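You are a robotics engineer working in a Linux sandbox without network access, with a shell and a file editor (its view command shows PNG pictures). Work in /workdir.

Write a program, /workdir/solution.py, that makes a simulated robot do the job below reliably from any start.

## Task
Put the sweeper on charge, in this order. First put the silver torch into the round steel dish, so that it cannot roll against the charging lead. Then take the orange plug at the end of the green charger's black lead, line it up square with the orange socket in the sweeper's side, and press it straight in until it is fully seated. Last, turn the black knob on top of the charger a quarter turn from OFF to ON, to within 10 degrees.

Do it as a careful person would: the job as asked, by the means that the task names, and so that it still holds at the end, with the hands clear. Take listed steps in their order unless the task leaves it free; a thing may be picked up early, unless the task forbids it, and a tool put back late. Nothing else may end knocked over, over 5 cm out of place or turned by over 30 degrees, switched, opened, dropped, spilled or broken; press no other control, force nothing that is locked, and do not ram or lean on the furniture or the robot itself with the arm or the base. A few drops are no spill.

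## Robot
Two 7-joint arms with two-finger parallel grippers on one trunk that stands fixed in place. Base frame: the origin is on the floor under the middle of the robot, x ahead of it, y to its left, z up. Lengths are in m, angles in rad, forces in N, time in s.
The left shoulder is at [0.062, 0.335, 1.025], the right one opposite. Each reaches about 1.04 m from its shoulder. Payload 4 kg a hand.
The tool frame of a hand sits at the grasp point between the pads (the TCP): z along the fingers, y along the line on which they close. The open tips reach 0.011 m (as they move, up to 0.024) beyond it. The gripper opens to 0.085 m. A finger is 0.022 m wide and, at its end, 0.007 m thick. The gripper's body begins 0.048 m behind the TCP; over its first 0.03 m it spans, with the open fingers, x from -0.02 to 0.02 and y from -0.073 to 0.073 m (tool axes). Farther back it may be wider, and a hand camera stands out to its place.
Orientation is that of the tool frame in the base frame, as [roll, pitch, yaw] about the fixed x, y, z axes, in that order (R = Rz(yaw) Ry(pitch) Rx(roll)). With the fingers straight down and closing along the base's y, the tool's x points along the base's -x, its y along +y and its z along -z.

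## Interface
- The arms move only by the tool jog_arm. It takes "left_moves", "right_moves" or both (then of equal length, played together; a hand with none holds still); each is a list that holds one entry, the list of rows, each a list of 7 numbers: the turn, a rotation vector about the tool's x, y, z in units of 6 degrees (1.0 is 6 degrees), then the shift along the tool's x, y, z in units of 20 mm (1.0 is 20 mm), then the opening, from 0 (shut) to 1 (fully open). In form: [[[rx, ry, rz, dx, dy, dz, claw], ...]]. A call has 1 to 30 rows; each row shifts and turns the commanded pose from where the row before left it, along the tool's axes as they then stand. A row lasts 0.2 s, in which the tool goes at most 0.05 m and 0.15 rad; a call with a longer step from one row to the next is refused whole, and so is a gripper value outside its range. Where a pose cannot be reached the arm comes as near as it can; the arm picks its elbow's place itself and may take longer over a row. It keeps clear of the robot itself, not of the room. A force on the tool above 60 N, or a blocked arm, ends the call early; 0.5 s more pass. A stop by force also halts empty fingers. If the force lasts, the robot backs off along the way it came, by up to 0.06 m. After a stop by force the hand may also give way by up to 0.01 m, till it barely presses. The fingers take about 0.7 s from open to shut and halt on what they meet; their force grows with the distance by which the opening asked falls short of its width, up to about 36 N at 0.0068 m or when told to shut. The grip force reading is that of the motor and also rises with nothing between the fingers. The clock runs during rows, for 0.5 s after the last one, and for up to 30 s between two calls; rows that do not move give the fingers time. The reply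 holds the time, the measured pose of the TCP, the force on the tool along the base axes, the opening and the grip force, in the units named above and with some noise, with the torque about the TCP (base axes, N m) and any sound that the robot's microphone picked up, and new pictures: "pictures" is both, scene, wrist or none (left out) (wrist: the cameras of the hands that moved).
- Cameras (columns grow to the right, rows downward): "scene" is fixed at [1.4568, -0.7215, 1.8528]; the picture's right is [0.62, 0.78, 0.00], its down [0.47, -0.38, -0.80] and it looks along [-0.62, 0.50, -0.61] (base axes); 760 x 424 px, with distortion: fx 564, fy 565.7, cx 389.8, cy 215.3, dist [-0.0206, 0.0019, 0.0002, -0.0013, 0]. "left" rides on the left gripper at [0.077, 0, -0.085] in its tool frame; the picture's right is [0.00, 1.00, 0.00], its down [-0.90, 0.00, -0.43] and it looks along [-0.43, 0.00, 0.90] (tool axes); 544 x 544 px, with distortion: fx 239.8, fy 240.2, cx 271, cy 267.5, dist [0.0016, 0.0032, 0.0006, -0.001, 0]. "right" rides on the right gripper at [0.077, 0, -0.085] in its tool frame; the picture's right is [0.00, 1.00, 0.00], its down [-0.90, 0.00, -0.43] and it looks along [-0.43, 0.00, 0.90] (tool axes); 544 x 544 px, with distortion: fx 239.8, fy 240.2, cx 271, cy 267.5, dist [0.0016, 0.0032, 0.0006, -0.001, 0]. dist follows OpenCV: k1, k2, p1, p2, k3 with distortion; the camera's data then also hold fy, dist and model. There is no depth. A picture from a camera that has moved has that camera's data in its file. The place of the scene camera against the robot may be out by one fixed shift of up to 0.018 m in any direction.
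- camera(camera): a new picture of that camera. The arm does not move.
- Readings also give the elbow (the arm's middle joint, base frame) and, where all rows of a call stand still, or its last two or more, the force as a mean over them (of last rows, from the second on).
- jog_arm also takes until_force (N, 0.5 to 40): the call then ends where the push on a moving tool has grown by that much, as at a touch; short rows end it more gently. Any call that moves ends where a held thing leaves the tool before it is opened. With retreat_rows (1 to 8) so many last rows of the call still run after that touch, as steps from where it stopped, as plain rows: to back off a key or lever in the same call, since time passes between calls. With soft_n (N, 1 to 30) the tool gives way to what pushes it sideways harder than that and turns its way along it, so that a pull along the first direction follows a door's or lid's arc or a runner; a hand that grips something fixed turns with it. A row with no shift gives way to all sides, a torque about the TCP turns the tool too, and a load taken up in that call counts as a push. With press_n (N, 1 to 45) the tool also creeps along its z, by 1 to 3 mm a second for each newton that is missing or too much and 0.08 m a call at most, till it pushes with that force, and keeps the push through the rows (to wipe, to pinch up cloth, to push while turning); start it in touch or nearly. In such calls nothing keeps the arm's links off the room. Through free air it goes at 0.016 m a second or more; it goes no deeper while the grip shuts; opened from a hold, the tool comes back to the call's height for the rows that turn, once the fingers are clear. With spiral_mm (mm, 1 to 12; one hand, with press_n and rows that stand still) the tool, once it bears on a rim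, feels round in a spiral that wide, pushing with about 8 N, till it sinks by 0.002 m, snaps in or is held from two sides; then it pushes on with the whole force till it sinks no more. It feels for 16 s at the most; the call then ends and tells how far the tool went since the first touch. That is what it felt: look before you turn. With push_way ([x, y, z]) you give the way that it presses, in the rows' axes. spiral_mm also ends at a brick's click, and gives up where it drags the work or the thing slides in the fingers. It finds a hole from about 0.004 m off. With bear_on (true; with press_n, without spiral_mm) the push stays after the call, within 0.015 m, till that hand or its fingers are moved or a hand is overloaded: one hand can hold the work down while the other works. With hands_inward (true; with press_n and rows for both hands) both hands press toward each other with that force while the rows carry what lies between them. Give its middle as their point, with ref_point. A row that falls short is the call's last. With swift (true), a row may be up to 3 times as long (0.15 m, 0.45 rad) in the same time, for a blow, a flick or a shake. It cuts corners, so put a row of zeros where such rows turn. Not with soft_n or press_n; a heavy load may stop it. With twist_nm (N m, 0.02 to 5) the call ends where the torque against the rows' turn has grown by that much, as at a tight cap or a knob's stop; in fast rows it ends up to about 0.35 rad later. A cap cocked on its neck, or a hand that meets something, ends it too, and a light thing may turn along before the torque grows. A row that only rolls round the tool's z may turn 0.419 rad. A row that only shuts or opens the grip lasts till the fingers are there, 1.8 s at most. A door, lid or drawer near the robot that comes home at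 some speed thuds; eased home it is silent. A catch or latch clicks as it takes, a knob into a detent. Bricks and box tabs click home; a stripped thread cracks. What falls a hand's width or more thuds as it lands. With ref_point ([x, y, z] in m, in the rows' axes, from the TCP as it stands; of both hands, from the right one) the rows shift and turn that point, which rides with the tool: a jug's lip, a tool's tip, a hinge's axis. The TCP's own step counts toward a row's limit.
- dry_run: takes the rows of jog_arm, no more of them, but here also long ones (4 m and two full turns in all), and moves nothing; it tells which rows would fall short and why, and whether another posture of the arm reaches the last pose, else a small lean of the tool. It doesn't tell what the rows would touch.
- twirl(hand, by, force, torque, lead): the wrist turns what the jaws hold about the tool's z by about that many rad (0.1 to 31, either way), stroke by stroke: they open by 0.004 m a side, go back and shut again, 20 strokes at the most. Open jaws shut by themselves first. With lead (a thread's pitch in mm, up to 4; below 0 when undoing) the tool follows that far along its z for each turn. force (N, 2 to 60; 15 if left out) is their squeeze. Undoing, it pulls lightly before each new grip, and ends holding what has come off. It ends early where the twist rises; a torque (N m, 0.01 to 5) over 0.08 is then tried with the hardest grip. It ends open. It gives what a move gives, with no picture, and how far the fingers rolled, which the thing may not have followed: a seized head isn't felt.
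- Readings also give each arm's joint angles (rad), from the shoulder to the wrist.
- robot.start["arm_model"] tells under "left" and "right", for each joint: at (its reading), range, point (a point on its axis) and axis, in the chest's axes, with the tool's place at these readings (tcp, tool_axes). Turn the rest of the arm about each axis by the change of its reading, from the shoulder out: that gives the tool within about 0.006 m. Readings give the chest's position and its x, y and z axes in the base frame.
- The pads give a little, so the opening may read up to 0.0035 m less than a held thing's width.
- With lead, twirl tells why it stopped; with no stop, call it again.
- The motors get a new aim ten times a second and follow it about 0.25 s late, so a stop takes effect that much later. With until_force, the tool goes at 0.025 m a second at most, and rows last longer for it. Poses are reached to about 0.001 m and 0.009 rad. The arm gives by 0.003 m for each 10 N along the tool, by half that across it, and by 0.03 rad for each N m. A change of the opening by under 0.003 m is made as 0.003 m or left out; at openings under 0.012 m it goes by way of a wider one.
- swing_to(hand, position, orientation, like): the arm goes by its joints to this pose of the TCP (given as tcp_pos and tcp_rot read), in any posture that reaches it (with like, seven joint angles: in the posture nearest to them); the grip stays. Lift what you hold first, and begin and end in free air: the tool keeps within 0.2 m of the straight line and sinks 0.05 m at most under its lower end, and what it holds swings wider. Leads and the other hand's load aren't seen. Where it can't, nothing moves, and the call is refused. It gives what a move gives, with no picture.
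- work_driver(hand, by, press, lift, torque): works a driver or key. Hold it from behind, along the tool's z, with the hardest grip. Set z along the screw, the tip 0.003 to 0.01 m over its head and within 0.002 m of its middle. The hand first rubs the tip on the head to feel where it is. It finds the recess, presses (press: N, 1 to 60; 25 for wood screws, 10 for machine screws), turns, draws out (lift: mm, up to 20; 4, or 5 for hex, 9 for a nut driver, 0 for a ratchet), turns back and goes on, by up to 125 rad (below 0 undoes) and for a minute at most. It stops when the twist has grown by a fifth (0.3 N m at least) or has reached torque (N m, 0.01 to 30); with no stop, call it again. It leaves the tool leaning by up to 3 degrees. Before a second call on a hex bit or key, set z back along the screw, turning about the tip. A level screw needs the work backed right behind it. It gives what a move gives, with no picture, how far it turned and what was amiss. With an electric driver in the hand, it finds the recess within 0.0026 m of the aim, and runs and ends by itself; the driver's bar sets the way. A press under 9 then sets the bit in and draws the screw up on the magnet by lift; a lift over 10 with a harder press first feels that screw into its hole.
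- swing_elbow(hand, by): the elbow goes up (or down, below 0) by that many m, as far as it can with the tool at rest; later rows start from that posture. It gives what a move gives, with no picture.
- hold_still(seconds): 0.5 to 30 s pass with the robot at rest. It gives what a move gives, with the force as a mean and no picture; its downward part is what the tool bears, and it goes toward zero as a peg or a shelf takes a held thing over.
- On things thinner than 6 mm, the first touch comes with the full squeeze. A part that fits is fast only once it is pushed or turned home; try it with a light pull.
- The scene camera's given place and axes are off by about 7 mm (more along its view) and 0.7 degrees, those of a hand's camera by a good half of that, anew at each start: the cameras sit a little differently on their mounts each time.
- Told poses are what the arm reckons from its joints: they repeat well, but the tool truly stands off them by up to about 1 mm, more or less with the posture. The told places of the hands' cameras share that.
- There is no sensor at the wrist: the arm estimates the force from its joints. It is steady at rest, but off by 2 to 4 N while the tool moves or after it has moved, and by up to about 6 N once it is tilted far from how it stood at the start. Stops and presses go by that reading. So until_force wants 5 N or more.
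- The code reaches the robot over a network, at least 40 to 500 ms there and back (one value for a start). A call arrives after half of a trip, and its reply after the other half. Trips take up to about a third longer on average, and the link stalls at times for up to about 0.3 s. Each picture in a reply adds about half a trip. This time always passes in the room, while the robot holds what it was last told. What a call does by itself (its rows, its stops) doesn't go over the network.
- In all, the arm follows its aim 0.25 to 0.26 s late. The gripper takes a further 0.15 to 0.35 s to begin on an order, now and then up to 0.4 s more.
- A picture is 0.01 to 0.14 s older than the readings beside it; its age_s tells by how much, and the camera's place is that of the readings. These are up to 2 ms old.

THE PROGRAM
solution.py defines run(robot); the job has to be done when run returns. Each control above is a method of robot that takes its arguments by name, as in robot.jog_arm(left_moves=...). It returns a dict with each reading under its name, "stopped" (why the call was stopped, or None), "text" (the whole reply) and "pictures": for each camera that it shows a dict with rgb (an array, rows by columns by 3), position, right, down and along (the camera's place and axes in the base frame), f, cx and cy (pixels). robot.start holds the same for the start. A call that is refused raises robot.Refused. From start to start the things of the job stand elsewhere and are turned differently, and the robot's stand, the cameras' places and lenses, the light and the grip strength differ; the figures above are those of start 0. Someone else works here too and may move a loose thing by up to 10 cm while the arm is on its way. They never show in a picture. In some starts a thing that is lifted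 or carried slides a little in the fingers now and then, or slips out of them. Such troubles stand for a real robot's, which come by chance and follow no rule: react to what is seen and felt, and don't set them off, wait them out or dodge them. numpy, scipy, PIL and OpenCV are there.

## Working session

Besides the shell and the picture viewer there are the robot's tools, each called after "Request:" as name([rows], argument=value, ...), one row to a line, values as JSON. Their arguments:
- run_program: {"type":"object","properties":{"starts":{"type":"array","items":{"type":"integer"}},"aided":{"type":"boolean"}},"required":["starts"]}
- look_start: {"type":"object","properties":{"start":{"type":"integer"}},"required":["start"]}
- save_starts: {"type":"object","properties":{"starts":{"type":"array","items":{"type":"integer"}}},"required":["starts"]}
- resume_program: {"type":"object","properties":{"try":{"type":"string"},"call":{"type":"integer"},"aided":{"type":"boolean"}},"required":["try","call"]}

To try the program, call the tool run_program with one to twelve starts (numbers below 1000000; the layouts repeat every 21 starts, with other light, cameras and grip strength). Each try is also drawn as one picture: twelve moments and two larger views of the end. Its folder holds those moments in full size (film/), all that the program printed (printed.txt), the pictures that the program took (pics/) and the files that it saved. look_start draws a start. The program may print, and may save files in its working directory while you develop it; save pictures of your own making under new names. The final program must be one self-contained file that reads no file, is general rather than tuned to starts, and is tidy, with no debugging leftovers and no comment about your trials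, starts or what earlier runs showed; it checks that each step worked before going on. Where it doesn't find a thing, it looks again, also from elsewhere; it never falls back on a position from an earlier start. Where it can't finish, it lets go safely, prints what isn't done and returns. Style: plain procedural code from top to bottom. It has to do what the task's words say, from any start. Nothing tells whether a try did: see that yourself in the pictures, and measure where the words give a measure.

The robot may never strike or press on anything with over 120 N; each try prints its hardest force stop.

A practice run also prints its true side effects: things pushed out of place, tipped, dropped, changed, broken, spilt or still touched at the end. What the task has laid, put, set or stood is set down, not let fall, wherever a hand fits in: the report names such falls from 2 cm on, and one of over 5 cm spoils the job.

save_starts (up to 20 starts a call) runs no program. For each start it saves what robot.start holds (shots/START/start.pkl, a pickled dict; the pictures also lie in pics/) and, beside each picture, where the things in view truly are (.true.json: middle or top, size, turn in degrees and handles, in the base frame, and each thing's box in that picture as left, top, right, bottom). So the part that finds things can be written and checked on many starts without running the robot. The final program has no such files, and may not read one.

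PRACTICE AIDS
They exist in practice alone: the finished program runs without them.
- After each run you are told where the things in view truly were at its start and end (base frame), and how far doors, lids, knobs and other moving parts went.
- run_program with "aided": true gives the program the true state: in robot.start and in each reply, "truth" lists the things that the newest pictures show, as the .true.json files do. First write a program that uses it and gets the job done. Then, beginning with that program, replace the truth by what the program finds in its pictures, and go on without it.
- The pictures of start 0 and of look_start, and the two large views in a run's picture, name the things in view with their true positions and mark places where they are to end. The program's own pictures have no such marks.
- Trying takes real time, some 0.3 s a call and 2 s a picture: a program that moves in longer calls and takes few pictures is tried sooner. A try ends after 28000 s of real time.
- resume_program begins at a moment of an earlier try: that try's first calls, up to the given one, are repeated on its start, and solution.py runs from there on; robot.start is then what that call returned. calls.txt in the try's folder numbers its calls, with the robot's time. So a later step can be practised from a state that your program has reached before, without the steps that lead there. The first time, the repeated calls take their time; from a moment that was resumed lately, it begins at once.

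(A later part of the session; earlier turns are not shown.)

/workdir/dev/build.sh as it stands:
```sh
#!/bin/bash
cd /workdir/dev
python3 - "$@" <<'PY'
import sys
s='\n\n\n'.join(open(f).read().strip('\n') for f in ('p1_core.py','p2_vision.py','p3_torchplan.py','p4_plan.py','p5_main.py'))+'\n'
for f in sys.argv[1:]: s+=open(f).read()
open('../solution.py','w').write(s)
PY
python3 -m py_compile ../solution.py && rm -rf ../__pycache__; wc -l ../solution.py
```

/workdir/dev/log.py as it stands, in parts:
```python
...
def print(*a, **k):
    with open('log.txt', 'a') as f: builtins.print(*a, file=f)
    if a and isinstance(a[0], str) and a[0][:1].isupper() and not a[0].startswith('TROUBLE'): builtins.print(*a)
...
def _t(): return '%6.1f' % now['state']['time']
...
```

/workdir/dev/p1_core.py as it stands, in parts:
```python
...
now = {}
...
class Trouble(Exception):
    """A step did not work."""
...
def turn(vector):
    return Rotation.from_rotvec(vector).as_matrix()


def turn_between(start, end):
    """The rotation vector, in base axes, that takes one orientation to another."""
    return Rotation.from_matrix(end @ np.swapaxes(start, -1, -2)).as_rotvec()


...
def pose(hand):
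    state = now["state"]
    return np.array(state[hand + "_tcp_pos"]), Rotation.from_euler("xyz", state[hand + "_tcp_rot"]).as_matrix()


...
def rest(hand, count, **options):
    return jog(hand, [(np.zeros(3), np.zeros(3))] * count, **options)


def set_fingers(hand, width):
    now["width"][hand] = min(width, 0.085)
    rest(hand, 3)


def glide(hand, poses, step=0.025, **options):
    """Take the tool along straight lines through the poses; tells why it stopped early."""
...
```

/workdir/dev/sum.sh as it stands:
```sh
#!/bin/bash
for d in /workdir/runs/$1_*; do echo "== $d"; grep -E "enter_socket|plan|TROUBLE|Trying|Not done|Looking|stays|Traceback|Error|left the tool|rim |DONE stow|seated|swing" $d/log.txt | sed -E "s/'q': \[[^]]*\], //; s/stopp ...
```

Request:
run_program(starts=[14,18,23,24,25,26,27,28,29,30,31,39], aided=true)

```text
start 14: the program ran to its end; ended at 180 s after 75 calls; force stops 0; side effects: none; picture: runs/017_start14/film.png
truly, at the start (base frame, m): torch middle [0.899, -0.138, 0.922], turned 138.0 degrees; steel parts dish middle [0.926, 0.007, 0.921], turned -45.0 degrees; orange charge plug middle [0.689, 0.109, 0.918], turned -45.0 degrees; orange charge socket middle [0.568, 0.405, 0.859], turned -45.0 degrees; charger switch middle [0.431, -0.212, 1.01], turned to 0.0 degrees (shut 0.0, open 90.0); measuring jug middle [0.594, -0.339, 0.972], turned 55.0 degrees; charger cord middle [0.593, -0.041, 0.905]; sweeper key middle [0.594, 0.509, 1.165], turned -45.0 degrees
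truly, at the end (base frame, m): torch middle [0.954, 0.009, 0.953], turned -178.0 degrees; steel parts dish middle [0.926, 0.007, 0.921], turned -45.0 degrees; orange charge plug middle [0.559, 0.396, 0.891], turned 132.0 degrees; orange charge socket middle [0.568, 0.405, 0.859], turned -45.0 degrees; charger switch middle [0.432, -0.212, 1.01], turned to 89.7 degrees (shut 0.0, open 90.0); charger cord middle [0.604, 0.126, 0.931]; measuring jug middle [0.594, -0.339, 0.972], turned 55.0 degrees; sweeper key middle [0.594, 0.509, 1.165], turned -45.0 degrees
truly, parts that move: charger switch turns from 0 (shut) to 90 (open) degrees: 0 at the start, 0 to 89.7 on the way, 89.7 at the end; left cab door turns from 0 (shut) to 100 (open) degrees: 0 at the start, 0 to 0 on the way, 0 at the end; red parking brake lever turns from 0 (shut) to 100 (open) degrees: -0 at the start, -0 to -0 on the way, -0 at the end; left drive lever turns from 0 (shut) to 12 (open) degrees: 0.1 at the start, 0.1 to 0.1 on the way, 0.1 at the end; outlet flap turns from 0 (shut) to 85 (open) degrees: -0 at the start, -0 to -0 on the way, -0 at the end
The sweeper is on charge.

start 18: the program ran to its end; ended at 154 s after 70 calls; force stops 0; side effects: none; picture: runs/017_start18/film.png
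truly, at the start (base frame, m): torch middle [0.72, 0.47, 0.922], turned 90.0 degrees; steel parts dish middle [0.767, 0.668, 0.921], turned -66.0 degrees; orange charge plug middle [0.46, 0.565, 0.918], turned 0.0 degrees; orange charge socket middle [0.165, 0.688, 0.859], turned 0.0 degrees; charger switch middle [0.504, 0.155, 1.01], turned to 0.0 degrees (shut 0.0, open 90.0); charger cord middle [0.498, 0.39, 0.905]; blue horn button middle [0.157, 0.785, 1.155], slid to -0.0 (shut 0.0, open 0.004)
truly, at the end (base frame, m): torch middle [0.748, 0.651, 0.952], turned 39.0 degrees; steel parts dish middle [0.767, 0.668, 0.921], turned -66.0 degrees; orange charge plug middle [0.165, 0.675, 0.891], turned -137.0 degrees; orange charge socket middle [0.165, 0.688, 0.859], turned 0.0 degrees; charger switch middle [0.505, 0.156, 1.01], turned to 89.7 degrees (shut 0.0, open 90.0); charger cord middle [0.385, 0.529, 0.937]
truly, parts that move: charger switch turns from 0 (shut) to 90 (open) degrees: 0 at the start, 0 to 89.7 on the way, 89.7 at the end; blue horn button slides from 0 (shut) to 4 (open) mm: -0 at the start, -0 to -0 on the way, -0 at the end; red parking brake lever turns from 0 (shut) to 100 (open) degrees: -0 at the start, -0 to -0 on the way, -0 at the end; left drive lever turns from 0 (shut) to 12 (open) degrees: 0.1 at the start, 0.1 to 0.1 on the way, 0.1 at the end; outlet flap turns from 0 (shut) to 85 (open) degrees: -0 at the start, -0 to -0 on the way, -0 at the end
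The sweeper is on charge.

start 23: the program ran to its end; ended at 171 s after 69 calls; force stops 0; side effects: none; picture: runs/017_start23/film.png
truly, at the start (base frame, m): torch middle [0.675, 0.497, 0.922], turned 26.0 degrees; steel parts dish middle [0.662, 0.655, 0.921], turned -102.0 degrees; orange charge plug middle [0.36, 0.565, 0.918], turned 0.0 degrees; orange charge socket middle [0.065, 0.688, 0.859], turned 0.0 degrees; charger switch middle [0.404, 0.155, 1.01], turned to 0.0 degrees (shut 0.0, open 90.0); charger cord middle [0.398, 0.39, 0.905]
truly, at the end (base frame, m): torch middle [0.64, 0.642, 0.952], turned 29.0 degrees; steel parts dish middle [0.662, 0.655, 0.921], turned -102.0 degrees; orange charge plug middle [0.065, 0.675, 0.891], turned -126.0 degrees; orange charge socket middle [0.065, 0.688, 0.859], turned 0.0 degrees; charger switch middle [0.405, 0.156, 1.01], turned to 89.7 degrees (shut 0.0, open 90.0); charger cord middle [0.282, 0.532, 0.94]
truly, parts that move: charger switch turns from 0 (shut) to 90 (open) degrees: 0 at the start, 0 to 89.7 on the way, 89.7 at the end; blue horn button slides from 0 (shut) to 4 (open) mm: -0 at the start, -0 to -0 on the way, -0 at the end; red parking brake lever turns from 0 (shut) to 100 (open) degrees: -0 at the start, -0 to -0 on the way, -0 at the end; left drive lever turns from 0 (shut) to 12 (open) degrees: 0.1 at the start, 0.1 to 0.1 on the way, 0.1 at the end; outlet flap turns from 0 (shut) to 85 (open) degrees: -0 at the start, -0 to -0 on the way, -0 at the end
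The sweeper is on charge.

start 24: the program ran to its end; ended at 180 s after 74 calls; force stops 0; side effects: none; picture: runs/017_start24/film.png
truly, at the start (base frame, m): torch middle [0.886, -0.173, 0.922], turned -5.0 degrees; steel parts dish middle [0.926, 0.007, 0.921], turned -45.0 degrees; orange charge plug middle [0.689, 0.109, 0.918], turned -45.0 degrees; orange charge socket middle [0.568, 0.405, 0.859], turned -45.0 degrees; charger switch middle [0.431, -0.212, 1.01], turned to 0.0 degrees (shut 0.0, open 90.0); measuring jug middle [0.594, -0.339, 0.972], turned 55.0 degrees; charger cord middle [0.593, -0.041, 0.905]; sweeper key middle [0.594, 0.509, 1.165], turned -45.0 degrees
truly, at the end (base frame, m): torch middle [0.904, 0.004, 0.952], turned 19.0 degrees; steel parts dish middle [0.926, 0.007, 0.921], turned -45.0 degrees; orange charge plug middle [0.558, 0.396, 0.891], turned 132.0 degrees; orange charge socket middle [0.568, 0.405, 0.859], turned -45.0 degrees; charger switch middle [0.432, -0.212, 1.01], turned to 90.0 degrees (shut 0.0, open 90.0); charger cord middle [0.604, 0.126, 0.931]; measuring jug middle [0.594, -0.339, 0.972], turned 55.0 degrees; sweeper key middle [0.594, 0.509, 1.165], turned -45.0 degrees
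truly, parts that move: charger switch turns from 0 (shut) to 90 (open) degrees: 0 at the start, 0 to 90 on the way, 90 at the end; blue horn button slides from 0 (shut) to 4 (open) mm: -0 at the start, -0 to -0 on the way, -0 at the end; key switch turns from 0 (shut) to 60 (open) degrees: 0 at the start, 0 to 0 on the way, 0 at the end; left cab door turns from 0 (shut) to 100 (open) degrees: 0 at the start, 0 to 0 on the way, 0 at the end; red parking brake lever turns from 0 (shut) to 100 (open) degrees: -0 at the start, -0 to -0 on the way, -0 at the end; left drive lever turns from 0 (shut) to 12 (open) degrees: 0.1 at the start, 0.1 to 0.1 on the way, 0.1 at the end; outlet flap turns from 0 (shut) to 85 (open) degrees: -0 at the start, -0 to -0 on the way, -0 at the end
The sweeper is on charge.

start 25: the program ran to its end; ended at 282 s after 101 calls; force stops 0; side effects: none; picture: runs/017_start25/film.png
truly, at the start (base frame, m): torch middle [0.832, -0.13, 0.922], turned 122.0 degrees; steel parts dish middle [0.998, -0.058, 0.921], turned -72.0 degrees; orange charge plug middle [0.689, 0.109, 0.918], turned -45.0 degrees; orange charge socket middle [0.568, 0.405, 0.859], turned -45.0 degrees; charger switch middle [0.431, -0.212, 1.01], turned to 0.0 degrees (shut 0.0, open 90.0); measuring jug middle [0.594, -0.339, 0.972], turned 55.0 degrees; charger cord middle [0.593, -0.041, 0.905]
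truly, at the end (base frame, m): torch middle [0.966, -0.064, 0.953], turned 11.0 degrees; steel parts dish middle [0.998, -0.058, 0.921], turned -72.0 degrees; orange charge plug middle [0.558, 0.396, 0.891], turned 133.0 degrees; orange charge socket middle [0.568, 0.405, 0.859], turned -45.0 degrees; charger switch middle [0.432, -0.212, 1.01], turned to 89.9 degrees (shut 0.0, open 90.0); charger cord middle [0.604, 0.126, 0.931]; measuring jug middle [0.594, -0.339, 0.972], turned 55.0 degrees
truly, parts that move: charger switch turns from 0 (shut) to 90 (open) degrees: 0 at the start, 0 to 89.9 on the way, 89.9 at the end; left cab door turns from 0 (shut) to 100 (open) degrees: 0 at the start, 0 to 0 on the way, 0 at the end; blue horn button slides from 0 (shut) to 4 (open) mm: -0 at the start, -0 to -0 on the way, -0 at the end; red parking brake lever turns from 0 (shut) to 100 (open) degrees: -0 at the start, -0 to -0 on the way, -0 at the end; left drive lever turns from 0 (shut) to 12 (open) degrees: 0.1 at the start, 0.1 to 0.1 on the way, 0.1 at the end; outlet flap turns from 0 (shut) to 85 (open) degrees: -0 at the start, -0 to -0 on the way, -0 at the end
The sweeper is on charge.

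start 26: the program ran to its end; ended at 229 s after 94 calls; force stops 0; side effects: none; picture: runs/017_start26/film.png
truly, at the start (base frame, m): torch middle [0.806, -0.141, 0.922], turned 45.0 degrees; steel parts dish middle [0.95, -0.019, 0.921], turned 31.0 degrees; orange charge plug middle [0.689, 0.109, 0.918], turned -45.0 degrees; orange charge socket middle [0.568, 0.405, 0.859], turned -45.0 degrees; charger switch middle [0.431, -0.212, 1.01], turned to 0.0 degrees (shut 0.0, open 90.0); measuring jug middle [0.594, -0.339, 0.972], turned 55.0 degrees; charger cord middle [0.593, -0.041, 0.905]
truly, at the end (base frame, m): torch middle [0.927, -0.026, 0.952], turned 20.0 degrees; steel parts dish middle [0.95, -0.019, 0.921], turned 31.0 degrees; orange charge plug middle [0.559, 0.396, 0.891], turned 131.0 degrees; orange charge socket middle [0.568, 0.405, 0.859], turned -45.0 degrees; charger switch middle [0.432, -0.212, 1.01], turned to 90.0 degrees (shut 0.0, open 90.0); charger cord middle [0.603, 0.126, 0.93]; measuring jug middle [0.594, -0.339, 0.972], turned 55.0 degrees
truly, parts that move: charger switch turns from 0 (shut) to 90 (open) degrees: 0 at the start, 0 to 90 on the way, 90 at the end; blue horn button slides from 0 (shut) to 4 (open) mm: -0 at the start, -0 to -0 on the way, -0 at the end; red parking brake lever turns from 0 (shut) to 100 (open) degrees: -0 at the start, -0 to -0 on the way, -0 at the end; left drive lever turns from 0 (shut) to 12 (open) degrees: 0.1 at the start, 0.1 to 0.1 on the way, 0.1 at the end; outlet flap turns from 0 (shut) to 85 (open) degrees: -0 at the start, -0 to -0 on the way, -0 at the end; left cab door turns from 0 (shut) to 100 (open) degrees: 0 at the start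, 0 to 0 on the way, 0 at the end
The sweeper is on charge.

start 27: the program ran to its end; ended at 154 s after 74 calls; force stops 0; side effects: none; picture: runs/017_start27/film.png
truly, at the start (base frame, m): torch middle [0.763, 0.566, 0.922], turned 172.0 degrees; steel parts dish middle [0.631, 0.727, 0.921], turned -166.0 degrees; orange charge plug middle [0.41, 0.615, 0.918], turned 0.0 degrees; orange charge socket middle [0.115, 0.738, 0.859], turned 0.0 degrees; charger switch middle [0.454, 0.205, 1.01], turned to 0.0 degrees (shut 0.0, open 90.0); charger cord middle [0.448, 0.44, 0.905]
truly, at the end (base frame, m): torch middle [0.649, 0.75, 0.952], turned -130.0 degrees; steel parts dish middle [0.631, 0.727, 0.921], turned -166.0 degrees; orange charge plug middle [0.115, 0.725, 0.891], turned -138.0 degrees; orange charge socket middle [0.115, 0.738, 0.859], turned 0.0 degrees; charger switch middle [0.455, 0.206, 1.01], turned to 90.0 degrees (shut 0.0, open 90.0); charger cord middle [0.335, 0.579, 0.937]
truly, parts that move: charger switch turns from 0 (shut) to 90 (open) degrees: 0 at the start, 0 to 90 on the way, 90 at the end; red parking brake lever turns from 0 (shut) to 100 (open) degrees: -0 at the start, -0 to -0 on the way, -0 at the end; left drive lever turns from 0 (shut) to 12 (open) degrees: 0.1 at the start, 0.1 to 0.1 on the way, 0.1 at the end; outlet flap turns from 0 (shut) to 85 (open) degrees: -0 at the start, -0 to -0 on the way, -0 at the end
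The sweeper is on charge.

start 28: the program ran to its end; ended at 219 s after 84 calls; force stops 0; side effects: none; picture: runs/017_start28/film.png
truly, at the start (base frame, m): torch middle [0.829, -0.132, 0.922], turned 73.0 degrees; steel parts dish middle [1.007, -0.035, 0.921], turned 142.0 degrees; orange charge plug middle [0.689, 0.109, 0.918], turned -45.0 degrees; orange charge socket middle [0.568, 0.405, 0.859], turned -45.0 degrees; charger switch middle [0.431, -0.212, 1.01], turned to 0.0 degrees (shut 0.0, open 90.0); measuring jug middle [0.594, -0.339, 0.972], turned 55.0 degrees; sweeper key middle [0.594, 0.509, 1.165], turned -45.0 degrees; blue horn button middle [0.631, 0.48, 1.155], slid to -0.0 (shut 0.0, open 0.004)
truly, at the end (base frame, m): torch middle [0.979, -0.037, 0.951], turned 18.0 degrees; steel parts dish middle [1.007, -0.035, 0.921], turned 142.0 degrees; orange charge plug middle [0.559, 0.396, 0.891], turned 132.0 degrees; orange charge socket middle [0.568, 0.405, 0.859], turned -45.0 degrees; charger switch middle [0.432, -0.212, 1.01], turned to 89.9 degrees (shut 0.0, open 90.0); charger cord middle [0.604, 0.126, 0.931]; measuring jug middle [0.594, -0.339, 0.972], turned 55.0 degrees; sweeper key middle [0.594, 0.509, 1.165], turned -45.0 degrees; blue horn button middle [0.631, 0.48, 1.155], slid to -0.0 (shut 0.0, open 0.004)
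truly, parts that move: charger switch turns from 0 (shut) to 90 (open) degrees: 0 at the start, 0 to 89.9 on the way, 89.9 at the end; blue horn button slides from 0 (shut) to 4 (open) mm: -0 at the start, -0 to -0 on the way, -0 at the end; red parking brake lever turns from 0 (shut) to 100 (open) degrees: -0 at the start, -0 to -0 on the way, -0 at the end; left drive lever turns from 0 (shut) to 12 (open) degrees: 0.1 at the start, 0.1 to 0.1 on the way, 0.1 at the end; outlet flap turns from 0 (shut) to 85 (open) degrees: -0 at the start, -0 to -0 on the way, -0 at the end
Trying again, since the right arm has no free way from where it stands.
The sweeper is on charge.

start 29: the program ran to its end; ended at 173 s after 72 calls; force stops 0; side effects: none; picture: runs/017_start29/film.png
truly, at the start (base frame, m): torch middle [0.901, -0.107, 0.922], turned 136.0 degrees; steel parts dish middle [0.952, 0.068, 0.921], turned -133.0 degrees; orange charge plug middle [0.725, 0.144, 0.918], turned -45.0 degrees; orange charge socket middle [0.603, 0.441, 0.859], turned -45.0 degrees; charger switch middle [0.466, -0.176, 1.01], turned to 0.0 degrees (shut 0.0, open 90.0); measuring jug middle [0.629, -0.304, 0.972], turned 55.0 degrees
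truly, at the end (base frame, m): torch middle [0.979, 0.058, 0.953], turned 161.0 degrees; steel parts dish middle [0.952, 0.068, 0.921], turned -133.0 degrees; orange charge plug middle [0.594, 0.431, 0.891], turned 133.0 degrees; orange charge socket middle [0.603, 0.441, 0.859], turned -45.0 degrees; charger switch middle [0.467, -0.176, 1.01], turned to 90.0 degrees (shut 0.0, open 90.0); measuring jug middle [0.629, -0.304, 0.972], turned 55.0 degrees; charger cord middle [0.639, 0.162, 0.931]
truly, parts that move: charger switch turns from 0 (shut) to 90 (open) degrees: 0 at the start, 0 to 90 on the way, 90 at the end; red parking brake lever turns from 0 (shut) to 100 (open) degrees: -0 at the start, -0 to -0 on the way, -0 at the end; left drive lever turns from 0 (shut) to 12 (open) degrees: 0.1 at the start, 0.1 to 0.1 on the way, 0.1 at the end; outlet flap turns from 0 (shut) to 85 (open) degrees: -0 at the start, -0 to -0 on the way, -0 at the end; left cab door turns from 0 (shut) to 100 (open) degrees: 0 at the start, 0 to 0 on the way, 0 at the end
The sweeper is on charge.

start 30: the program ran to its end; ended at 302 s after 121 calls; force stops 0; side effects: none; picture: runs/017_start30/film.png
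truly, at the start (base frame, m): torch middle [0.841, -0.106, 0.922], turned 45.0 degrees; steel parts dish middle [0.953, 0.072, 0.921], turned 122.0 degrees; orange charge plug middle [0.725, 0.144, 0.918], turned -45.0 degrees; orange charge socket middle [0.603, 0.441, 0.859], turned -45.0 degrees; charger switch middle [0.466, -0.176, 1.01], turned to 0.0 degrees (shut 0.0, open 90.0); measuring jug middle [0.629, -0.304, 0.972], turned 55.0 degrees
truly, at the end (base frame, m): torch middle [0.93, 0.074, 0.951], turned -9.0 degrees; steel parts dish middle [0.953, 0.072, 0.921], turned 123.0 degrees; orange charge plug middle [0.594, 0.431, 0.891], turned 133.0 degrees; orange charge socket middle [0.603, 0.441, 0.859], turned -45.0 degrees; charger switch middle [0.467, -0.176, 1.01], turned to 90.0 degrees (shut 0.0, open 90.0); measuring jug middle [0.629, -0.304, 0.972], turned 55.0 degrees; charger cord middle [0.639, 0.161, 0.931]
truly, parts that move: charger switch turns from 0 (shut) to 90 (open) degrees: 0 at the start, 0 to 90 on the way, 90 at the end; blue horn button slides from 0 (shut) to 4 (open) mm: -0 at the start, -0 to -0 on the way, -0 at the end; red parking brake lever turns from 0 (shut) to 100 (open) degrees: -0 at the start, -0 to -0 on the way, -0 at the end; left drive lever turns from 0 (shut) to 12 (open) degrees: 0.1 at the start, 0.1 to 0.1 on the way, 0.1 at the end; outlet flap turns from 0 (shut) to 85 (open) degrees: -0 at the start, -0 to -0 on the way, -0 at the end; left cab door turns from 0 (shut) to 100 (open) degrees: 0 at the start, 0 to 0 on the way, 0 at the end
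Trying again, since the right arm has no free way from where it stands.
Trying again, since the torch slipped out of the fingers.
The sweeper is on charge.

start 31: the program ran to its end; ended at 169 s after 74 calls; force stops 0; side effects: none; picture: runs/017_start31/film.png
truly, at the start (base frame, m): torch middle [0.751, 0.45, 0.922], turned -176.0 degrees; steel parts dish middle [0.616, 0.627, 0.921], turned 11.0 degrees; orange charge plug middle [0.41, 0.515, 0.918], turned 0.0 degrees; orange charge socket middle [0.115, 0.638, 0.859], turned 0.0 degrees; charger switch middle [0.454, 0.105, 1.01], turned to 0.0 degrees (shut 0.0, open 90.0); charger cord middle [0.448, 0.34, 0.905]; blue horn button middle [0.107, 0.735, 1.155], slid to -0.0 (shut 0.0, open 0.004)
truly, at the end (base frame, m): torch middle [0.623, 0.648, 0.952], turned -110.0 degrees; steel parts dish middle [0.616, 0.627, 0.921], turned 11.0 degrees; orange charge plug middle [0.115, 0.625, 0.891], turned -127.0 degrees; orange charge socket middle [0.115, 0.638, 0.859], turned 0.0 degrees; charger switch middle [0.455, 0.106, 1.01], turned to 89.8 degrees (shut 0.0, open 90.0); charger cord middle [0.332, 0.482, 0.939]; blue horn button middle [0.107, 0.735, 1.155], slid to -0.0 (shut 0.0, open 0.004)
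truly, parts that move: charger switch turns from 0 (shut) to 90 (open) degrees: 0 at the start, 0 to 89.8 on the way, 89.8 at the end; blue horn button slides from 0 (shut) to 4 (open) mm: -0 at the start, -0 to -0 on the way, -0 at the end; red parking brake lever turns from 0 (shut) to 100 (open) degrees: -0 at the start, -0 to -0 on the way, -0 at the end; left drive lever turns from 0 (shut) to 12 (open) degrees: 0.1 at the start, 0.1 to 0.1 on the way, 0.1 at the end; outlet flap turns from 0 (shut) to 85 (open) degrees: -0 at the start, -0 to -0 on the way, -0 at the end
The sweeper is on charge.

start 39: the program ran to its end; ended at 171 s after 79 calls; force stops 0; side effects: none; picture: runs/017_start39/film.png
truly, at the start (base frame, m): torch middle [0.72, 0.47, 0.922], turned 90.0 degrees; steel parts dish middle [0.767, 0.668, 0.921], turned -66.0 degrees; orange charge plug middle [0.46, 0.565, 0.918], turned 0.0 degrees; orange charge socket middle [0.165, 0.688, 0.859], turned 0.0 degrees; charger switch middle [0.504, 0.155, 1.01], turned to 0.0 degrees (shut 0.0, open 90.0); charger cord middle [0.498, 0.39, 0.905]
truly, at the end (base frame, m): torch middle [0.752, 0.646, 0.952], turned 49.0 degrees; steel parts dish middle [0.767, 0.668, 0.921], turned -66.0 degrees; orange charge plug middle [0.165, 0.675, 0.891], turned -139.0 degrees; orange charge socket middle [0.165, 0.688, 0.859], turned 0.0 degrees; charger switch middle [0.505, 0.156, 1.01], turned to 90.0 degrees (shut 0.0, open 90.0); charger cord middle [0.386, 0.528, 0.939]
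truly, parts that move: charger switch turns from 0 (shut) to 90 (open) degrees: 0 at the start, 0 to 90 on the way, 90 at the end; blue horn button slides from 0 (shut) to 4 (open) mm: -0 at the start, -0 to -0 on the way, -0 at the end; red parking brake lever turns from 0 (shut) to 100 (open) degrees: -0 at the start, -0 to -0 on the way, -0 at the end; left drive lever turns from 0 (shut) to 12 (open) degrees: 0.1 at the start, 0.1 to 0.1 on the way, 0.1 at the end; outlet flap turns from 0 (shut) to 85 (open) degrees: -0 at the start, -0 to -0 on the way, -0 at the end
The sweeper is on charge.
```

```bash
cd /workdir; for r in 017_start28 017_start30; do echo == $r; sed -n '16,/DONE stow/p' runs/$r/log.txt | sed -E "s/'q': \[[^]]*\], //; s/stopped in row/row/" | grep -v -E "swing|see dish"| cut -c1-200; done; dev/sum.sh 017 | grep -E "enter_socket|seated" | cut -c1-100
```

```text
== 017_start28
  10.0 snap 1 right look_at ('mount', array([ 0.0039, -0.0018, -0.0024]), 1.0)
       see torch right 0.87 [ 0.8298 -0.1352  0.919 ] 75 err [ 0.8 -3.2 -3. ] yaw 2.2 tilt 0
  10.0 plan None
  10.0 snap 2 scene stow_torch
  10.0 plan {'hand': 'right', 'ease': 0.56, 'score': -0.4, 'grip': [0.01, 0.52, 0.01, 1.0], 'skew': 0.0, 'roll': 0.15, 'lay_roll': 0.0, 'into_dish': False}
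  20.7 snap 3 right take
       see torch right 0.90 [ 0.8301 -0.1349  0.919 ] 73 err [ 1.1 -2.9 -3. ] yaw -0.1 tilt 0
  26.2 snap 4 right take
       see torch right 0.73 [ 0.8802 -0.1242  0.919 ] 70 err [ 0.2 -3.2 -2. ] yaw 2.4 tilt 36
  31.3 snap 5 right take
       see torch right 0.80 [ 0.88   -0.1249  0.919 ] 70 err [-0.  -3.9 -2. ] yaw 2.0 tilt 36
  31.3 take TROUBLE the right arm has no free way from where it stands
Trying again, since the right arm has no free way from where it stands.
  38.2   jog right 6 {'until_force': 15} [ 0.7808 -0.2049  1.1143] F [-0.3  0.4  0.8] w 0.0852 None []
  40.9 snap 6 right look_at ('mount', array([ 0.0039, -0.0018, -0.0024]), 1.0)
       see torch right 0.79 [ 0.8811 -0.1253  0.919 ] 73 err [ 1.1 -4.3 -2. ] yaw 4.7 tilt 36
  40.9 plan {'hand': 'right', 'ease': 0.39, 'score': -0.42, 'grip': [-0.05, 0.93, 0.01, 1.0], 'skew': 0.0, 'roll': 0.15, 'lay_roll': 0.0, 'into_dish': True}
  47.5 snap 7 right take
       see torch right 0.85 [ 0.8815 -0.1254  0.919 ] 71 err [ 1.5 -4.4 -2. ] yaw 2.6 tilt 36
  52.4 snap 8 right take
       see torch right 0.83 [ 0.8821 -0.1249  0.919 ] 71 err [ 2.1 -3.9 -2. ] yaw 2.9 tilt 36
  57.7   jog right 10 {'until_force': 9} [ 0.8641 -0.1725  0.9277] F [0.3 1.  1.9] w 0.0463 None []
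  61.0 took torch 0.0295 [ 0.8638 -0.1727  0.9277]
  66.6 snap 9 right lay_torch
      TRUE torch {'centre': [0.981, -0.041, 0.977], 'yaw': 19.0, 'tilt': 24, 'foot_top_z': [0.941, 1.014], '_n': 9} tcp [ 0.9309 -0.0624  0.9894]
       rim (array([ 1.0066, -0.0343,  0.942 ]), np.float32(0.75164944)) clear 0.87
  70.0   jog right 10 {'until_force': 7} [ 0.9346 -0.062   0.9764] F [0.6 0.9 0.1] w 0.0293 None []
  72.6   jog right 9 {'until_force': 5} [ 0.9343 -0.0604  0.9708] F [0.1 1.1 0.8] w 0.0293 row 9 (right hand): the force on the tool changed by as much as was asked; the commanded pose now l []
  88.6 snap 10 left look_at ('mount', array([-0.0043,  0.0025, -0.001 ]), 1.0)
       see torch left 1.02 [ 0.9817 -0.0398  0.9467] 20 err [ 2.7 -2.8 -4.3] yaw 1.8 tilt 38
  88.6 DONE stow_torch {'centre': [0.979, -0.037, 0.951], 'yaw': 18.0, 'tilt': 38, 'foot_top_z': [0.903, 0.999], '_n': 10}
== 017_start30
  12.2 snap 1 right look_at ('mount', array([-0.0006,  0.0025,  0.0102]), 0.99)
       see torch right 0.81 [ 0.8435 -0.11    0.919 ] 45 err [ 2.5 -4.  -3. ] yaw -0.3 tilt 0
  12.2 plan None
  12.2 snap 2 scene stow_torch
  12.2 plan {'hand': 'right', 'ease': 0.59, 'score': 1.16, 'grip': [0.01, 0.52, 0.01, 1.0], 'skew': 0.0, 'roll': 0.0, 'lay_roll': 0.0, 'into_dish': False}
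  21.3 snap 3 right take
       see torch right 0.97 [ 0.8389 -0.1088  0.919 ] 45 err [-2.1 -2.8 -3. ] yaw 0.3 tilt 0
  26.5 snap 4 right take
       see torch right 0.87 [ 0.7985 -0.139   0.919 ] 45 err [-1.5 -1.  -3. ] yaw -0.1 tilt 0
  31.6 snap 5 right take
       see torch right 0.97 [ 0.7976 -0.1405  0.919 ] 45 err [-2.4 -2.5 -3. ] yaw 0.3 tilt 0
  31.6 take TROUBLE the right arm has no free way from where it stands
Trying again, since the right arm has no free way from where it stands.
  38.6   jog right 6 {'until_force': 15} [ 0.7831 -0.1644  1.1163] F [0.6 1.  1.2] w 0.0851 None []
  41.3 snap 6 right look_at ('mount', array([-0.0006,  0.0025,  0.0102]), 0.99)
       see torch right 0.90 [ 0.7967 -0.1396  0.919 ] 46 err [-3.3 -1.6 -3. ] yaw 1.0 tilt 0
  41.3 plan None
  41.3 snap 7 scene stow_torch
  41.3 plan {'hand': 'right', 'ease': 0.6, 'score': 1.08, 'grip': [0.01, 0.26, 0.01, 1.0], 'skew': 0.0, 'roll': 0.15, 'lay_roll': -0.15, 'into_dish': False}
  49.1 snap 8 right take
       see torch right 0.94 [ 0.7975 -0.1414  0.919 ] 45 err [-2.5 -3.4 -3. ] yaw -0.1 tilt 0
  54.6 snap 9 right take
       see torch right 0.88 [ 0.7981 -0.1408  0.919 ] 45 err [-1.9 -2.8 -3. ] yaw 0.3 tilt 0
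  60.2   jog right 12 {'until_force': 9} [ 0.8002 -0.1358  0.9331] F [ 0.5 -0.1  0.6] w 0.0459 None []
  63.5 took torch 0.0297 [ 0.7997 -0.1354  0.9329]
  65.5   jog right 3 {} [ 0.8009 -0.1347  0.9584] F [0.9 0.5 0.6] w 0.0 row 3 (right hand): the held thing left the tool; the commanded pose is now the measured one []
Trying again, since the torch slipped out of the fingers.
  71.9   jog right 6 {'until_force': 15} [ 0.7807 -0.1433  1.0356] F [ 0.9  0.3 -0.1] w 0.0495 None []
  75.9 snap 10 right look_at ('mount', array([-0.0006,  0.0025,  0.0102]), 0.99)
       see torch right 0.89 [ 0.8036 -0.1448  0.919 ] 44 err [-2.4 -0.8 -3. ] yaw 0.4 tilt 36
  75.9 plan None
  75.9 snap 11 scene stow_torch
  75.9 plan {'hand': 'right', 'ease': 0.6, 'score': 1.08, 'grip': [0.01, 0.26, 0.01, 1.0], 'skew': 0.0, 'roll': 0.15, 'lay_roll': -0.15, 'into_dish': False}
  83.2 snap 12 right take
       see torch right 0.93 [ 0.8026 -0.1458  0.919 ] 42 err [-3.4 -1.8 -3. ] yaw -2.1 tilt 36
  88.2 snap 13 right take
       see torch right 0.93 [ 0.8026 -0.1456  0.919 ] 42 err [-3.4 -1.6 -3. ] yaw -1.9 tilt 36
  93.7   jog right 12 {'until_force': 9} [ 0.804  -0.1398  0.9324] F [ 1.  -0.3  2.2] w 0.0465 None []
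  97.0 took torch 0.0297 [ 0.8042 -0.1401  0.9338]
 104.4   jog right 4 {'until_force': 7} [ 0.8067 -0.1495  0.9406] F [ 1.9  0.6 -0.4] w 0.0297 None []
 106.9   jog right 9 {'until_force': 5} [ 0.8074 -0.1497  0.9352] F [ 2.2 -0.2  0. ] w 0.0297 row 9 (right hand): the force on the tool changed by as much as was asked; the commanded pose now l []
 115.0 snap 14 right look_at ('mount', array([-0.0006,  0.0025,  0.0102]), 0.99)
       see torch right 0.93 [ 0.8061 -0.1407  0.919 ] -29 err [-3.9  2.3 -3. ] yaw -1.5 tilt 36
 115.0 plan {'hand': 'left', 'ease': 0.65, 'score': 0.04, 'grip': [-0.03, 0.84, 0.01, 1.0], 'skew': 0.0, 'roll': 0.0, 'lay_roll': 0.0, 'into_dish': True}
 138.7 snap 15 left take
       see torch left 0.91 [ 0.8091 -0.1353  0.919 ] -28 err [-0.9  7.7 -3. ] yaw -0.6 tilt 36
 143.4 snap 16 left take
       see torch left 0.91 [ 0.8085 -0.1375  0.919 ] -28 err [-1.5  5.5 -3. ] yaw -0.9 tilt 36
 148.6   jog left 11 {'until_force': 9} [ 0.7809 -0.1242  0.9304] F [-1.7  1.   3.4] w 0.0564 None []
 152.1 took torch 0.03 [ 0.7807 -0.1241  0.9305]
 159.4 snap 17 left lay_torch
      TRUE torch {'centre': [0.926, 0.07, 0.976], 'yaw': -9.0, 'tilt': 35, 'foot_top_z': [0.934, 1.018], '_n': 17} tcp [0.8936 0.0807 0.9887]
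       rim (array([0.9543, 0.0753, 0.942 ]), np.float32(0.66037947)) clear 0.82
 161.3 snap 18 left lay_torch
      TRUE torch {'centre': [0.93, 0.075, 0.977], 'yaw': -9.0, 'tilt': 36, 'foot_top_z': [0.935, 1.019], '_n': 18} tcp [0.8966 0.0854 0.9894]
       rim (array([0.9533, 0.076 , 0.942 ]), np.float32(0.49415502)) clear 0.83
 164.8   jog left 10 {'until_force': 7} [0.9004 0.0846 0.9739] F [-2.1  1.1  3.8] w 0.03 None []
 167.1   jog left 9 {'until_force': 5} [0.9002 0.0843 0.9687] F [-0.6  0.5  4.5] w 0.03 row 7 (left hand): the force on the tool changed by as much as was asked; the commanded pose now li []
 176.5 snap 19 left look_at ('mount', array([ 0.0013, -0.0021,  0.0133]), 0.92)
       see torch left 1.15 [0.9317 0.0797 0.9463] -10 err [ 1.7  5.7 -4.7] yaw -0.7 tilt 38
 176.5 DONE stow_torch {'centre': [0.93, 0.074, 0.951], 'yaw': -9.0, 'tilt': 38, 'foot_top_z': [0.903, 1.0], '_n': 19}
 122.4 enter_socket True nose [ 0.4 -0.5 -9. ] [ 0.1 -0.6  0. ]
       seated 0.0244 {'centre': [0.559, 0.396, 0.891], 'yaw': 132.0, 'tilt': 0, 'foot_top_z': [0.846
  94.1 enter_socket True nose [ 0.2 -0.5 -9.6] [ 3.  -0.9 -0.9]
       seated 0.0252 {'centre': [0.165, 0.675, 0.891], 'yaw': -137.0, 'tilt': 0, 'foot_top_z': [0.84
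 108.7 enter_socket True nose [ 0.2  0.5 -9.9] [ 0.9 -1.6 -1.7]
       seated 0.0254 {'centre': [0.065, 0.675, 0.891], 'yaw': -126.0, 'tilt': 0, 'foot_top_z': [0.84
 121.0 enter_socket True nose [ -0.6  -0.9 -10.1] [ 0.6 -1.8 -1.4]
       seated 0.0247 {'centre': [0.558, 0.396, 0.891], 'yaw': 132.0, 'tilt': 0, 'foot_top_z': [0.846
 215.3 enter_socket True nose [ -0.8  -0.6 -10. ] [ 0.8  0.5 -1.8]
       seated 0.0245 {'centre': [0.558, 0.396, 0.891], 'yaw': 133.0, 'tilt': 0, 'foot_top_z': [0.846
 166.7 enter_socket True nose [-0.2  0.3 -9.6] [ 3.3 -0.7 -2.4]
       seated 0.0247 {'centre': [0.559, 0.396, 0.891], 'yaw': 131.0, 'tilt': 0, 'foot_top_z': [0.846
 102.3 enter_socket True nose [-0.4 -0.3 -9.5] [ 1.6 -2.4  0. ]
       seated 0.0255 {'centre': [0.115, 0.725, 0.891], 'yaw': -138.0, 'tilt': 0, 'foot_top_z': [0.84
 151.7 enter_socket True nose [ -0.3  -0.2 -10.1] [-1.3  1.5 -0.3]
       seated 0.0247 {'centre': [0.559, 0.396, 0.891], 'yaw': 132.0, 'tilt': 0, 'foot_top_z': [0.846
 111.9 enter_socket True nose [  0.3  -0.4 -10.3] [-0.1  0.1 -0.2]
       seated 0.0245 {'centre': [0.594, 0.431, 0.891], 'yaw': 133.0, 'tilt': 0, 'foot_top_z': [0.846
 237.3 enter_socket True nose [ -0.9  -0.6 -10.3] [-0.1 -2.2  0.2]
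       seated 0.0243 {'centre': [0.594, 0.431, 0.891], 'yaw': 133.0, 'tilt': 0, 'foot_top_z': [0.846
 106.9 enter_socket True nose [  0.4  -0.8 -10.4] [-2.3 -0.3  0.1]
       seated 0.0254 {'centre': [0.115, 0.625, 0.891], 'yaw': -127.0, 'tilt': 0, 'foot_top_z': [0.84
 108.5 enter_socket False nose [ 0.1 -0.5 -2.4] [-0.4  1.6 -0.4]
 115.7 enter_socket True nose [ -0.4  -0.2 -10.3] [-0.2  0.4 -1.8]
       seated 0.0253 {'centre': [0.165, 0.675, 0.891], 'yaw': -139.0, 'tilt': 0, 'foot_top_z': [0.84
```

```bash
cd /workdir/dev; cat > drop.py <<'E'

_carry0 = carry
DROP = {'n': 0}
def carry(hand, name, goal, step=0.015):
    if name == 'torch' and len(now['trail']) == 2 and goal[0][2] > 0.972 and np.linalg.norm((goal[0] - now['dish'])[:2]) < 0.11 and DROP['n'] < 1:
        DROP['n'] += 1
        r = np.random.default_rng(int(abs(now['state']['time']) * 1000) % 100000 + SEED)
        p, R = pose(hand); d = np.linalg.norm(goal[0] - p); s = max(0.1, 1 - r.uniform(0.03, 0.11) / d)
        glide(hand, [(p + s * (goal[0] - p), turn(s * turn_between(R, goal[1])) @ R)], step)
        set_fingers(hand, 0.045); rest(hand, 4)
        print(_t(), 'DROPPED at share %.2f' % s)
        raise Trouble('the torch slipped out of the fingers')
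    return _carry0(hand, name, goal, step)
def plug_in(): raise Trouble('END')
SEED = 0
_run2 = run
def run(robot):
    DROP['n'] = 0
    _run2(robot)
E
./build.sh log.py drop.py
```

```text
1673 ../solution.py
```

Request:
run_program(starts=[2,6,8,10,13,15,17,20], aided=true)

```text
start 2: the program ran to its end; ended at 122 s after 57 calls; force stops 0; side effects: none; picture: runs/018_start2/film.png
truly, at the start (base frame, m): torch middle [0.675, 0.497, 0.922], turned 26.0 degrees; steel parts dish middle [0.662, 0.655, 0.921], turned -102.0 degrees; orange charge plug middle [0.36, 0.565, 0.918], turned 0.0 degrees; orange charge socket middle [0.065, 0.688, 0.859], turned 0.0 degrees; charger switch middle [0.404, 0.155, 1.01], turned to 0.0 degrees (shut 0.0, open 90.0); charger cord middle [0.398, 0.39, 0.905]
truly, at the end (base frame, m): torch middle [0.642, 0.642, 0.953], turned 31.0 degrees; steel parts dish middle [0.662, 0.655, 0.921], turned -101.0 degrees; orange charge plug middle [0.36, 0.565, 0.918], turned 0.0 degrees; orange charge socket middle [0.065, 0.688, 0.859], turned 0.0 degrees; charger switch middle [0.404, 0.155, 1.01], turned to 0.0 degrees (shut 0.0, open 90.0); charger cord middle [0.398, 0.39, 0.905]
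truly, parts that move: charger switch turns from 0 (shut) to 90 (open) degrees: 0 at the start, 0 to 0 on the way, 0 at the end
Trying again, since the torch slipped out of the fingers.
Trying again, since the torch slipped out of the fingers.
Not done: plug into the socket; knob to ON, since END.

start 6: the program ran to its end; ended at 100 s after 41 calls; force stops 0; side effects: none; picture: runs/018_start6/film.png
truly, at the start (base frame, m): torch middle [0.763, 0.566, 0.922], turned 172.0 degrees; steel parts dish middle [0.631, 0.727, 0.921], turned -166.0 degrees; orange charge plug middle [0.41, 0.615, 0.918], turned 0.0 degrees; orange charge socket middle [0.115, 0.738, 0.859], turned 0.0 degrees; charger switch middle [0.454, 0.205, 1.01], turned to 0.0 degrees (shut 0.0, open 90.0); charger cord middle [0.448, 0.44, 0.905]
truly, at the end (base frame, m): torch middle [0.652, 0.749, 0.952], turned -133.0 degrees; steel parts dish middle [0.63, 0.727, 0.921], turned -166.0 degrees; orange charge plug middle [0.41, 0.615, 0.918], turned 0.0 degrees; orange charge socket middle [0.115, 0.738, 0.859], turned 0.0 degrees; charger switch middle [0.454, 0.205, 1.01], turned to 0.0 degrees (shut 0.0, open 90.0); charger cord middle [0.448, 0.44, 0.905]
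truly, parts that move: charger switch turns from 0 (shut) to 90 (open) degrees: 0 at the start, 0 to 0 on the way, 0 at the end
Trying again, since the torch slipped out of the fingers.
Not done: plug into the socket; knob to ON, since END.

start 8: the program ran to its end; ended at 159 s after 68 calls; force stops 0; side effects: none; picture: runs/018_start8/film.png
truly, at the start (base frame, m): torch middle [0.901, -0.107, 0.922], turned 136.0 degrees; steel parts dish middle [0.952, 0.068, 0.921], turned -133.0 degrees; orange charge plug middle [0.725, 0.144, 0.918], turned -45.0 degrees; orange charge socket middle [0.603, 0.441, 0.859], turned -45.0 degrees; charger switch middle [0.466, -0.176, 1.01], turned to 0.0 degrees (shut 0.0, open 90.0); measuring jug middle [0.629, -0.304, 0.972], turned 55.0 degrees
truly, at the end (base frame, m): torch middle [0.981, 0.069, 0.948], turned 172.0 degrees; steel parts dish middle [0.952, 0.068, 0.921], turned -133.0 degrees; orange charge plug middle [0.725, 0.144, 0.918], turned -45.0 degrees; orange charge socket middle [0.603, 0.441, 0.859], turned -45.0 degrees; charger switch middle [0.466, -0.176, 1.01], turned to 0.0 degrees (shut 0.0, open 90.0); measuring jug middle [0.629, -0.304, 0.972], turned 55.0 degrees
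truly, parts that move: charger switch turns from 0 (shut) to 90 (open) degrees: 0 at the start, 0 to 0 on the way, 0 at the end; left cab door turns from 0 (shut) to 100 (open) degrees: 0 at the start, 0 to 0 on the way, 0 at the end
Trying again, since the torch slipped out of the fingers.
Not done: plug into the socket; knob to ON, since END.

start 10: the program ran to its end; ended at 134 s after 66 calls; force stops 0; side effects: none; picture: runs/018_start10/film.png
truly, at the start (base frame, m): torch middle [0.751, 0.45, 0.922], turned -176.0 degrees; steel parts dish middle [0.616, 0.627, 0.921], turned 11.0 degrees; orange charge plug middle [0.41, 0.515, 0.918], turned 0.0 degrees; orange charge socket middle [0.115, 0.638, 0.859], turned 0.0 degrees; charger switch middle [0.454, 0.105, 1.01], turned to 0.0 degrees (shut 0.0, open 90.0); blue horn button middle [0.107, 0.735, 1.155], slid to -0.0 (shut 0.0, open 0.004); charger cord middle [0.448, 0.34, 0.905]; sweeper key middle [0.06, 0.73, 1.165], turned 0.0 degrees; key switch middle [0.06, 0.73, 1.145], turned to 0.0 degrees (shut 0.0, open 60.0); left cab door middle [0.105, 0.64, 1.581], turned to 0.0 degrees (shut 0.0, open 100.0)
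truly, at the end (base frame, m): torch middle [0.63, 0.645, 0.949], turned -123.0 degrees; steel parts dish middle [0.615, 0.627, 0.921], turned 13.0 degrees; orange charge plug middle [0.41, 0.515, 0.918], turned 0.0 degrees; orange charge socket middle [0.115, 0.638, 0.859], turned 0.0 degrees; charger switch middle [0.454, 0.105, 1.01], turned to 0.0 degrees (shut 0.0, open 90.0); blue horn button middle [0.107, 0.735, 1.155], slid to -0.0 (shut 0.0, open 0.004); charger cord middle [0.448, 0.34, 0.905]; sweeper key middle [0.06, 0.73, 1.165], turned 0.0 degrees; key switch middle [0.06, 0.73, 1.145], turned to 0.0 degrees (shut 0.0, open 60.0); left cab door middle [0.105, 0.64, 1.581], turned to 0.0 degrees (shut 0.0, open 100.0)
truly, parts that move: charger switch turns from 0 (shut) to 90 (open) degrees: 0 at the start, 0 to 0 on the way, 0 at the end; blue horn button slides from 0 (shut) to 4 (open) mm: -0 at the start, -0 to -0 on the way, -0 at the end; key switch turns from 0 (shut) to 60 (open) degrees: 0 at the start, 0 to 0 on the way, 0 at the end; left cab door turns from 0 (shut) to 100 (open) degrees: 0 at the start, 0 to 0 on the way, 0 at the end
Trying again, since the torch slipped out of the fingers.
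Not done: plug into the socket; knob to ON, since END.

start 13: the program ran to its end; ended at 94 s after 40 calls; force stops 0; side effects: none; picture: runs/018_start13/film.png
truly, at the start (base frame, m): torch middle [0.865, -0.19, 0.922], turned -36.0 degrees; steel parts dish middle [0.921, -0.04, 0.921], turned 121.0 degrees; orange charge plug middle [0.689, 0.039, 0.918], turned -45.0 degrees; orange charge socket middle [0.568, 0.335, 0.859], turned -45.0 degrees; charger switch middle [0.431, -0.282, 1.01], turned to 0.0 degrees (shut 0.0, open 90.0); sweeper key middle [0.594, 0.439, 1.165], turned -45.0 degrees; measuring jug middle [0.594, -0.41, 0.972], turned 55.0 degrees; charger cord middle [0.593, -0.112, 0.905]
truly, at the end (base frame, m): torch middle [0.897, -0.036, 0.952], turned -11.0 degrees; steel parts dish middle [0.921, -0.04, 0.921], turned 121.0 degrees; orange charge plug middle [0.689, 0.039, 0.918], turned -45.0 degrees; orange charge socket middle [0.568, 0.335, 0.859], turned -45.0 degrees; charger switch middle [0.431, -0.282, 1.01], turned to 0.0 degrees (shut 0.0, open 90.0); sweeper key middle [0.594, 0.439, 1.165], turned -45.0 degrees; measuring jug middle [0.594, -0.41, 0.972], turned 55.0 degrees; charger cord middle [0.593, -0.112, 0.905]
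truly, parts that move: charger switch turns from 0 (shut) to 90 (open) degrees: 0 at the start, 0 to 0 on the way, 0 at the end
Trying again, since the torch slipped out of the fingers.
Not done: plug into the socket; knob to ON, since END.

start 15: the program ran to its end; ended at 90 s after 35 calls; force stops 0; side effects: none; picture: runs/018_start15/film.png
truly, at the start (base frame, m): torch middle [0.87, -0.203, 0.922], turned 49.0 degrees; steel parts dish middle [0.941, -0.019, 0.921], turned 130.0 degrees; orange charge plug middle [0.689, 0.109, 0.918], turned -45.0 degrees; orange charge socket middle [0.568, 0.405, 0.859], turned -45.0 degrees; charger switch middle [0.431, -0.212, 1.01], turned to 0.0 degrees (shut 0.0, open 90.0)
truly, at the end (base frame, m): torch middle [0.916, -0.073, 0.957], turned 38.0 degrees; steel parts dish middle [0.941, -0.019, 0.921], turned 130.0 degrees; orange charge plug middle [0.689, 0.109, 0.918], turned -45.0 degrees; orange charge socket middle [0.568, 0.405, 0.859], turned -45.0 degrees; charger switch middle [0.431, -0.212, 1.01], turned to 0.0 degrees (shut 0.0, open 90.0)
truly, parts that move: charger switch turns from 0 (shut) to 90 (open) degrees: 0 at the start, 0 to 0 on the way, 0 at the end
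Trying again, since the torch slipped out of the fingers.
Not done: plug into the socket; knob to ON, since END.

start 17: the program ran to its end; ended at 89 s after 35 calls; force stops 0; side effects: none; picture: runs/018_start17/film.png
truly, at the start (base frame, m): torch middle [0.869, -0.101, 0.922], turned -37.0 degrees; steel parts dish middle [0.938, 0.033, 0.921], turned 129.0 degrees; orange charge plug middle [0.689, 0.109, 0.918], turned -45.0 degrees; orange charge socket middle [0.568, 0.405, 0.859], turned -45.0 degrees; charger switch middle [0.431, -0.212, 1.01], turned to 0.0 degrees (shut 0.0, open 90.0); measuring jug middle [0.594, -0.339, 0.972], turned 55.0 degrees; charger cord middle [0.593, -0.041, 0.905]; sweeper key middle [0.594, 0.509, 1.165], turned -45.0 degrees; blue horn button middle [0.631, 0.48, 1.155], slid to -0.0 (shut 0.0, open 0.004); left cab door middle [0.562, 0.414, 1.581], turned to 0.0 degrees (shut 0.0, open 100.0)
truly, at the end (base frame, m): torch middle [0.891, -0.014, 0.958], turned 19.0 degrees; steel parts dish middle [0.938, 0.032, 0.921], turned 128.0 degrees; orange charge plug middle [0.689, 0.109, 0.918], turned -45.0 degrees; orange charge socket middle [0.568, 0.405, 0.859], turned -45.0 degrees; charger switch middle [0.431, -0.212, 1.01], turned to 0.0 degrees (shut 0.0, open 90.0); measuring jug middle [0.594, -0.339, 0.972], turned 55.0 degrees; charger cord middle [0.593, -0.041, 0.905]; sweeper key middle [0.594, 0.509, 1.165], turned -45.0 degrees; blue horn button middle [0.631, 0.48, 1.155], slid to -0.0 (shut 0.0, open 0.004); left cab door middle [0.562, 0.414, 1.581], turned to 0.0 degrees (shut 0.0, open 100.0)
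truly, parts that move: charger switch turns from 0 (shut) to 90 (open) degrees: 0 at the start, 0 to 0 on the way, 0 at the end; blue horn button slides from 0 (shut) to 4 (open) mm: -0 at the start, -0 to -0 on the way, -0 at the end; left cab door turns from 0 (shut) to 100 (open) degrees: 0 at the start, 0 to 0 on the way, 0 at the end
Trying again, since the torch slipped out of the fingers.
Not done: torch into the dish; plug into the socket; knob to ON, since no hand can take the torch.

start 20: the program ran to its end; ended at 117 s after 45 calls; force stops 0; side effects: none; picture: runs/018_start20/film.png
truly, at the start (base frame, m): torch middle [0.863, -0.173, 0.922], turned -7.0 degrees; steel parts dish middle [0.967, -0.02, 0.921], turned -132.0 degrees; orange charge plug middle [0.689, 0.109, 0.918], turned -45.0 degrees; orange charge socket middle [0.568, 0.405, 0.859], turned -45.0 degrees; charger switch middle [0.431, -0.212, 1.01], turned to 0.0 degrees (shut 0.0, open 90.0); measuring jug middle [0.594, -0.339, 0.972], turned 55.0 degrees; sweeper key middle [0.594, 0.509, 1.165], turned -45.0 degrees; blue horn button middle [0.631, 0.48, 1.155], slid to -0.0 (shut 0.0, open 0.004); charger cord middle [0.593, -0.041, 0.905]
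truly, at the end (base frame, m): torch middle [0.913, -0.045, 0.957], turned 6.0 degrees; steel parts dish middle [0.967, -0.019, 0.921], turned -132.0 degrees; orange charge plug middle [0.689, 0.109, 0.918], turned -45.0 degrees; orange charge socket middle [0.568, 0.405, 0.859], turned -45.0 degrees; charger switch middle [0.431, -0.212, 1.01], turned to 0.0 degrees (shut 0.0, open 90.0); measuring jug middle [0.594, -0.339, 0.972], turned 55.0 degrees; sweeper key middle [0.594, 0.509, 1.165], turned -45.0 degrees; blue horn button middle [0.631, 0.48, 1.155], slid to -0.0 (shut 0.0, open 0.004); charger cord middle [0.593, -0.041, 0.905]
truly, parts that move: charger switch turns from 0 (shut) to 90 (open) degrees: 0 at the start, 0 to 0 on the way, 0 at the end; blue horn button slides from 0 (shut) to 4 (open) mm: -0 at the start, -0 to -0 on the way, -0 at the end
Trying again, since the left arm has no free way from where it stands.
Trying again, since the torch slipped out of the fingers.
Not done: plug into the socket; knob to ON, since END.
```

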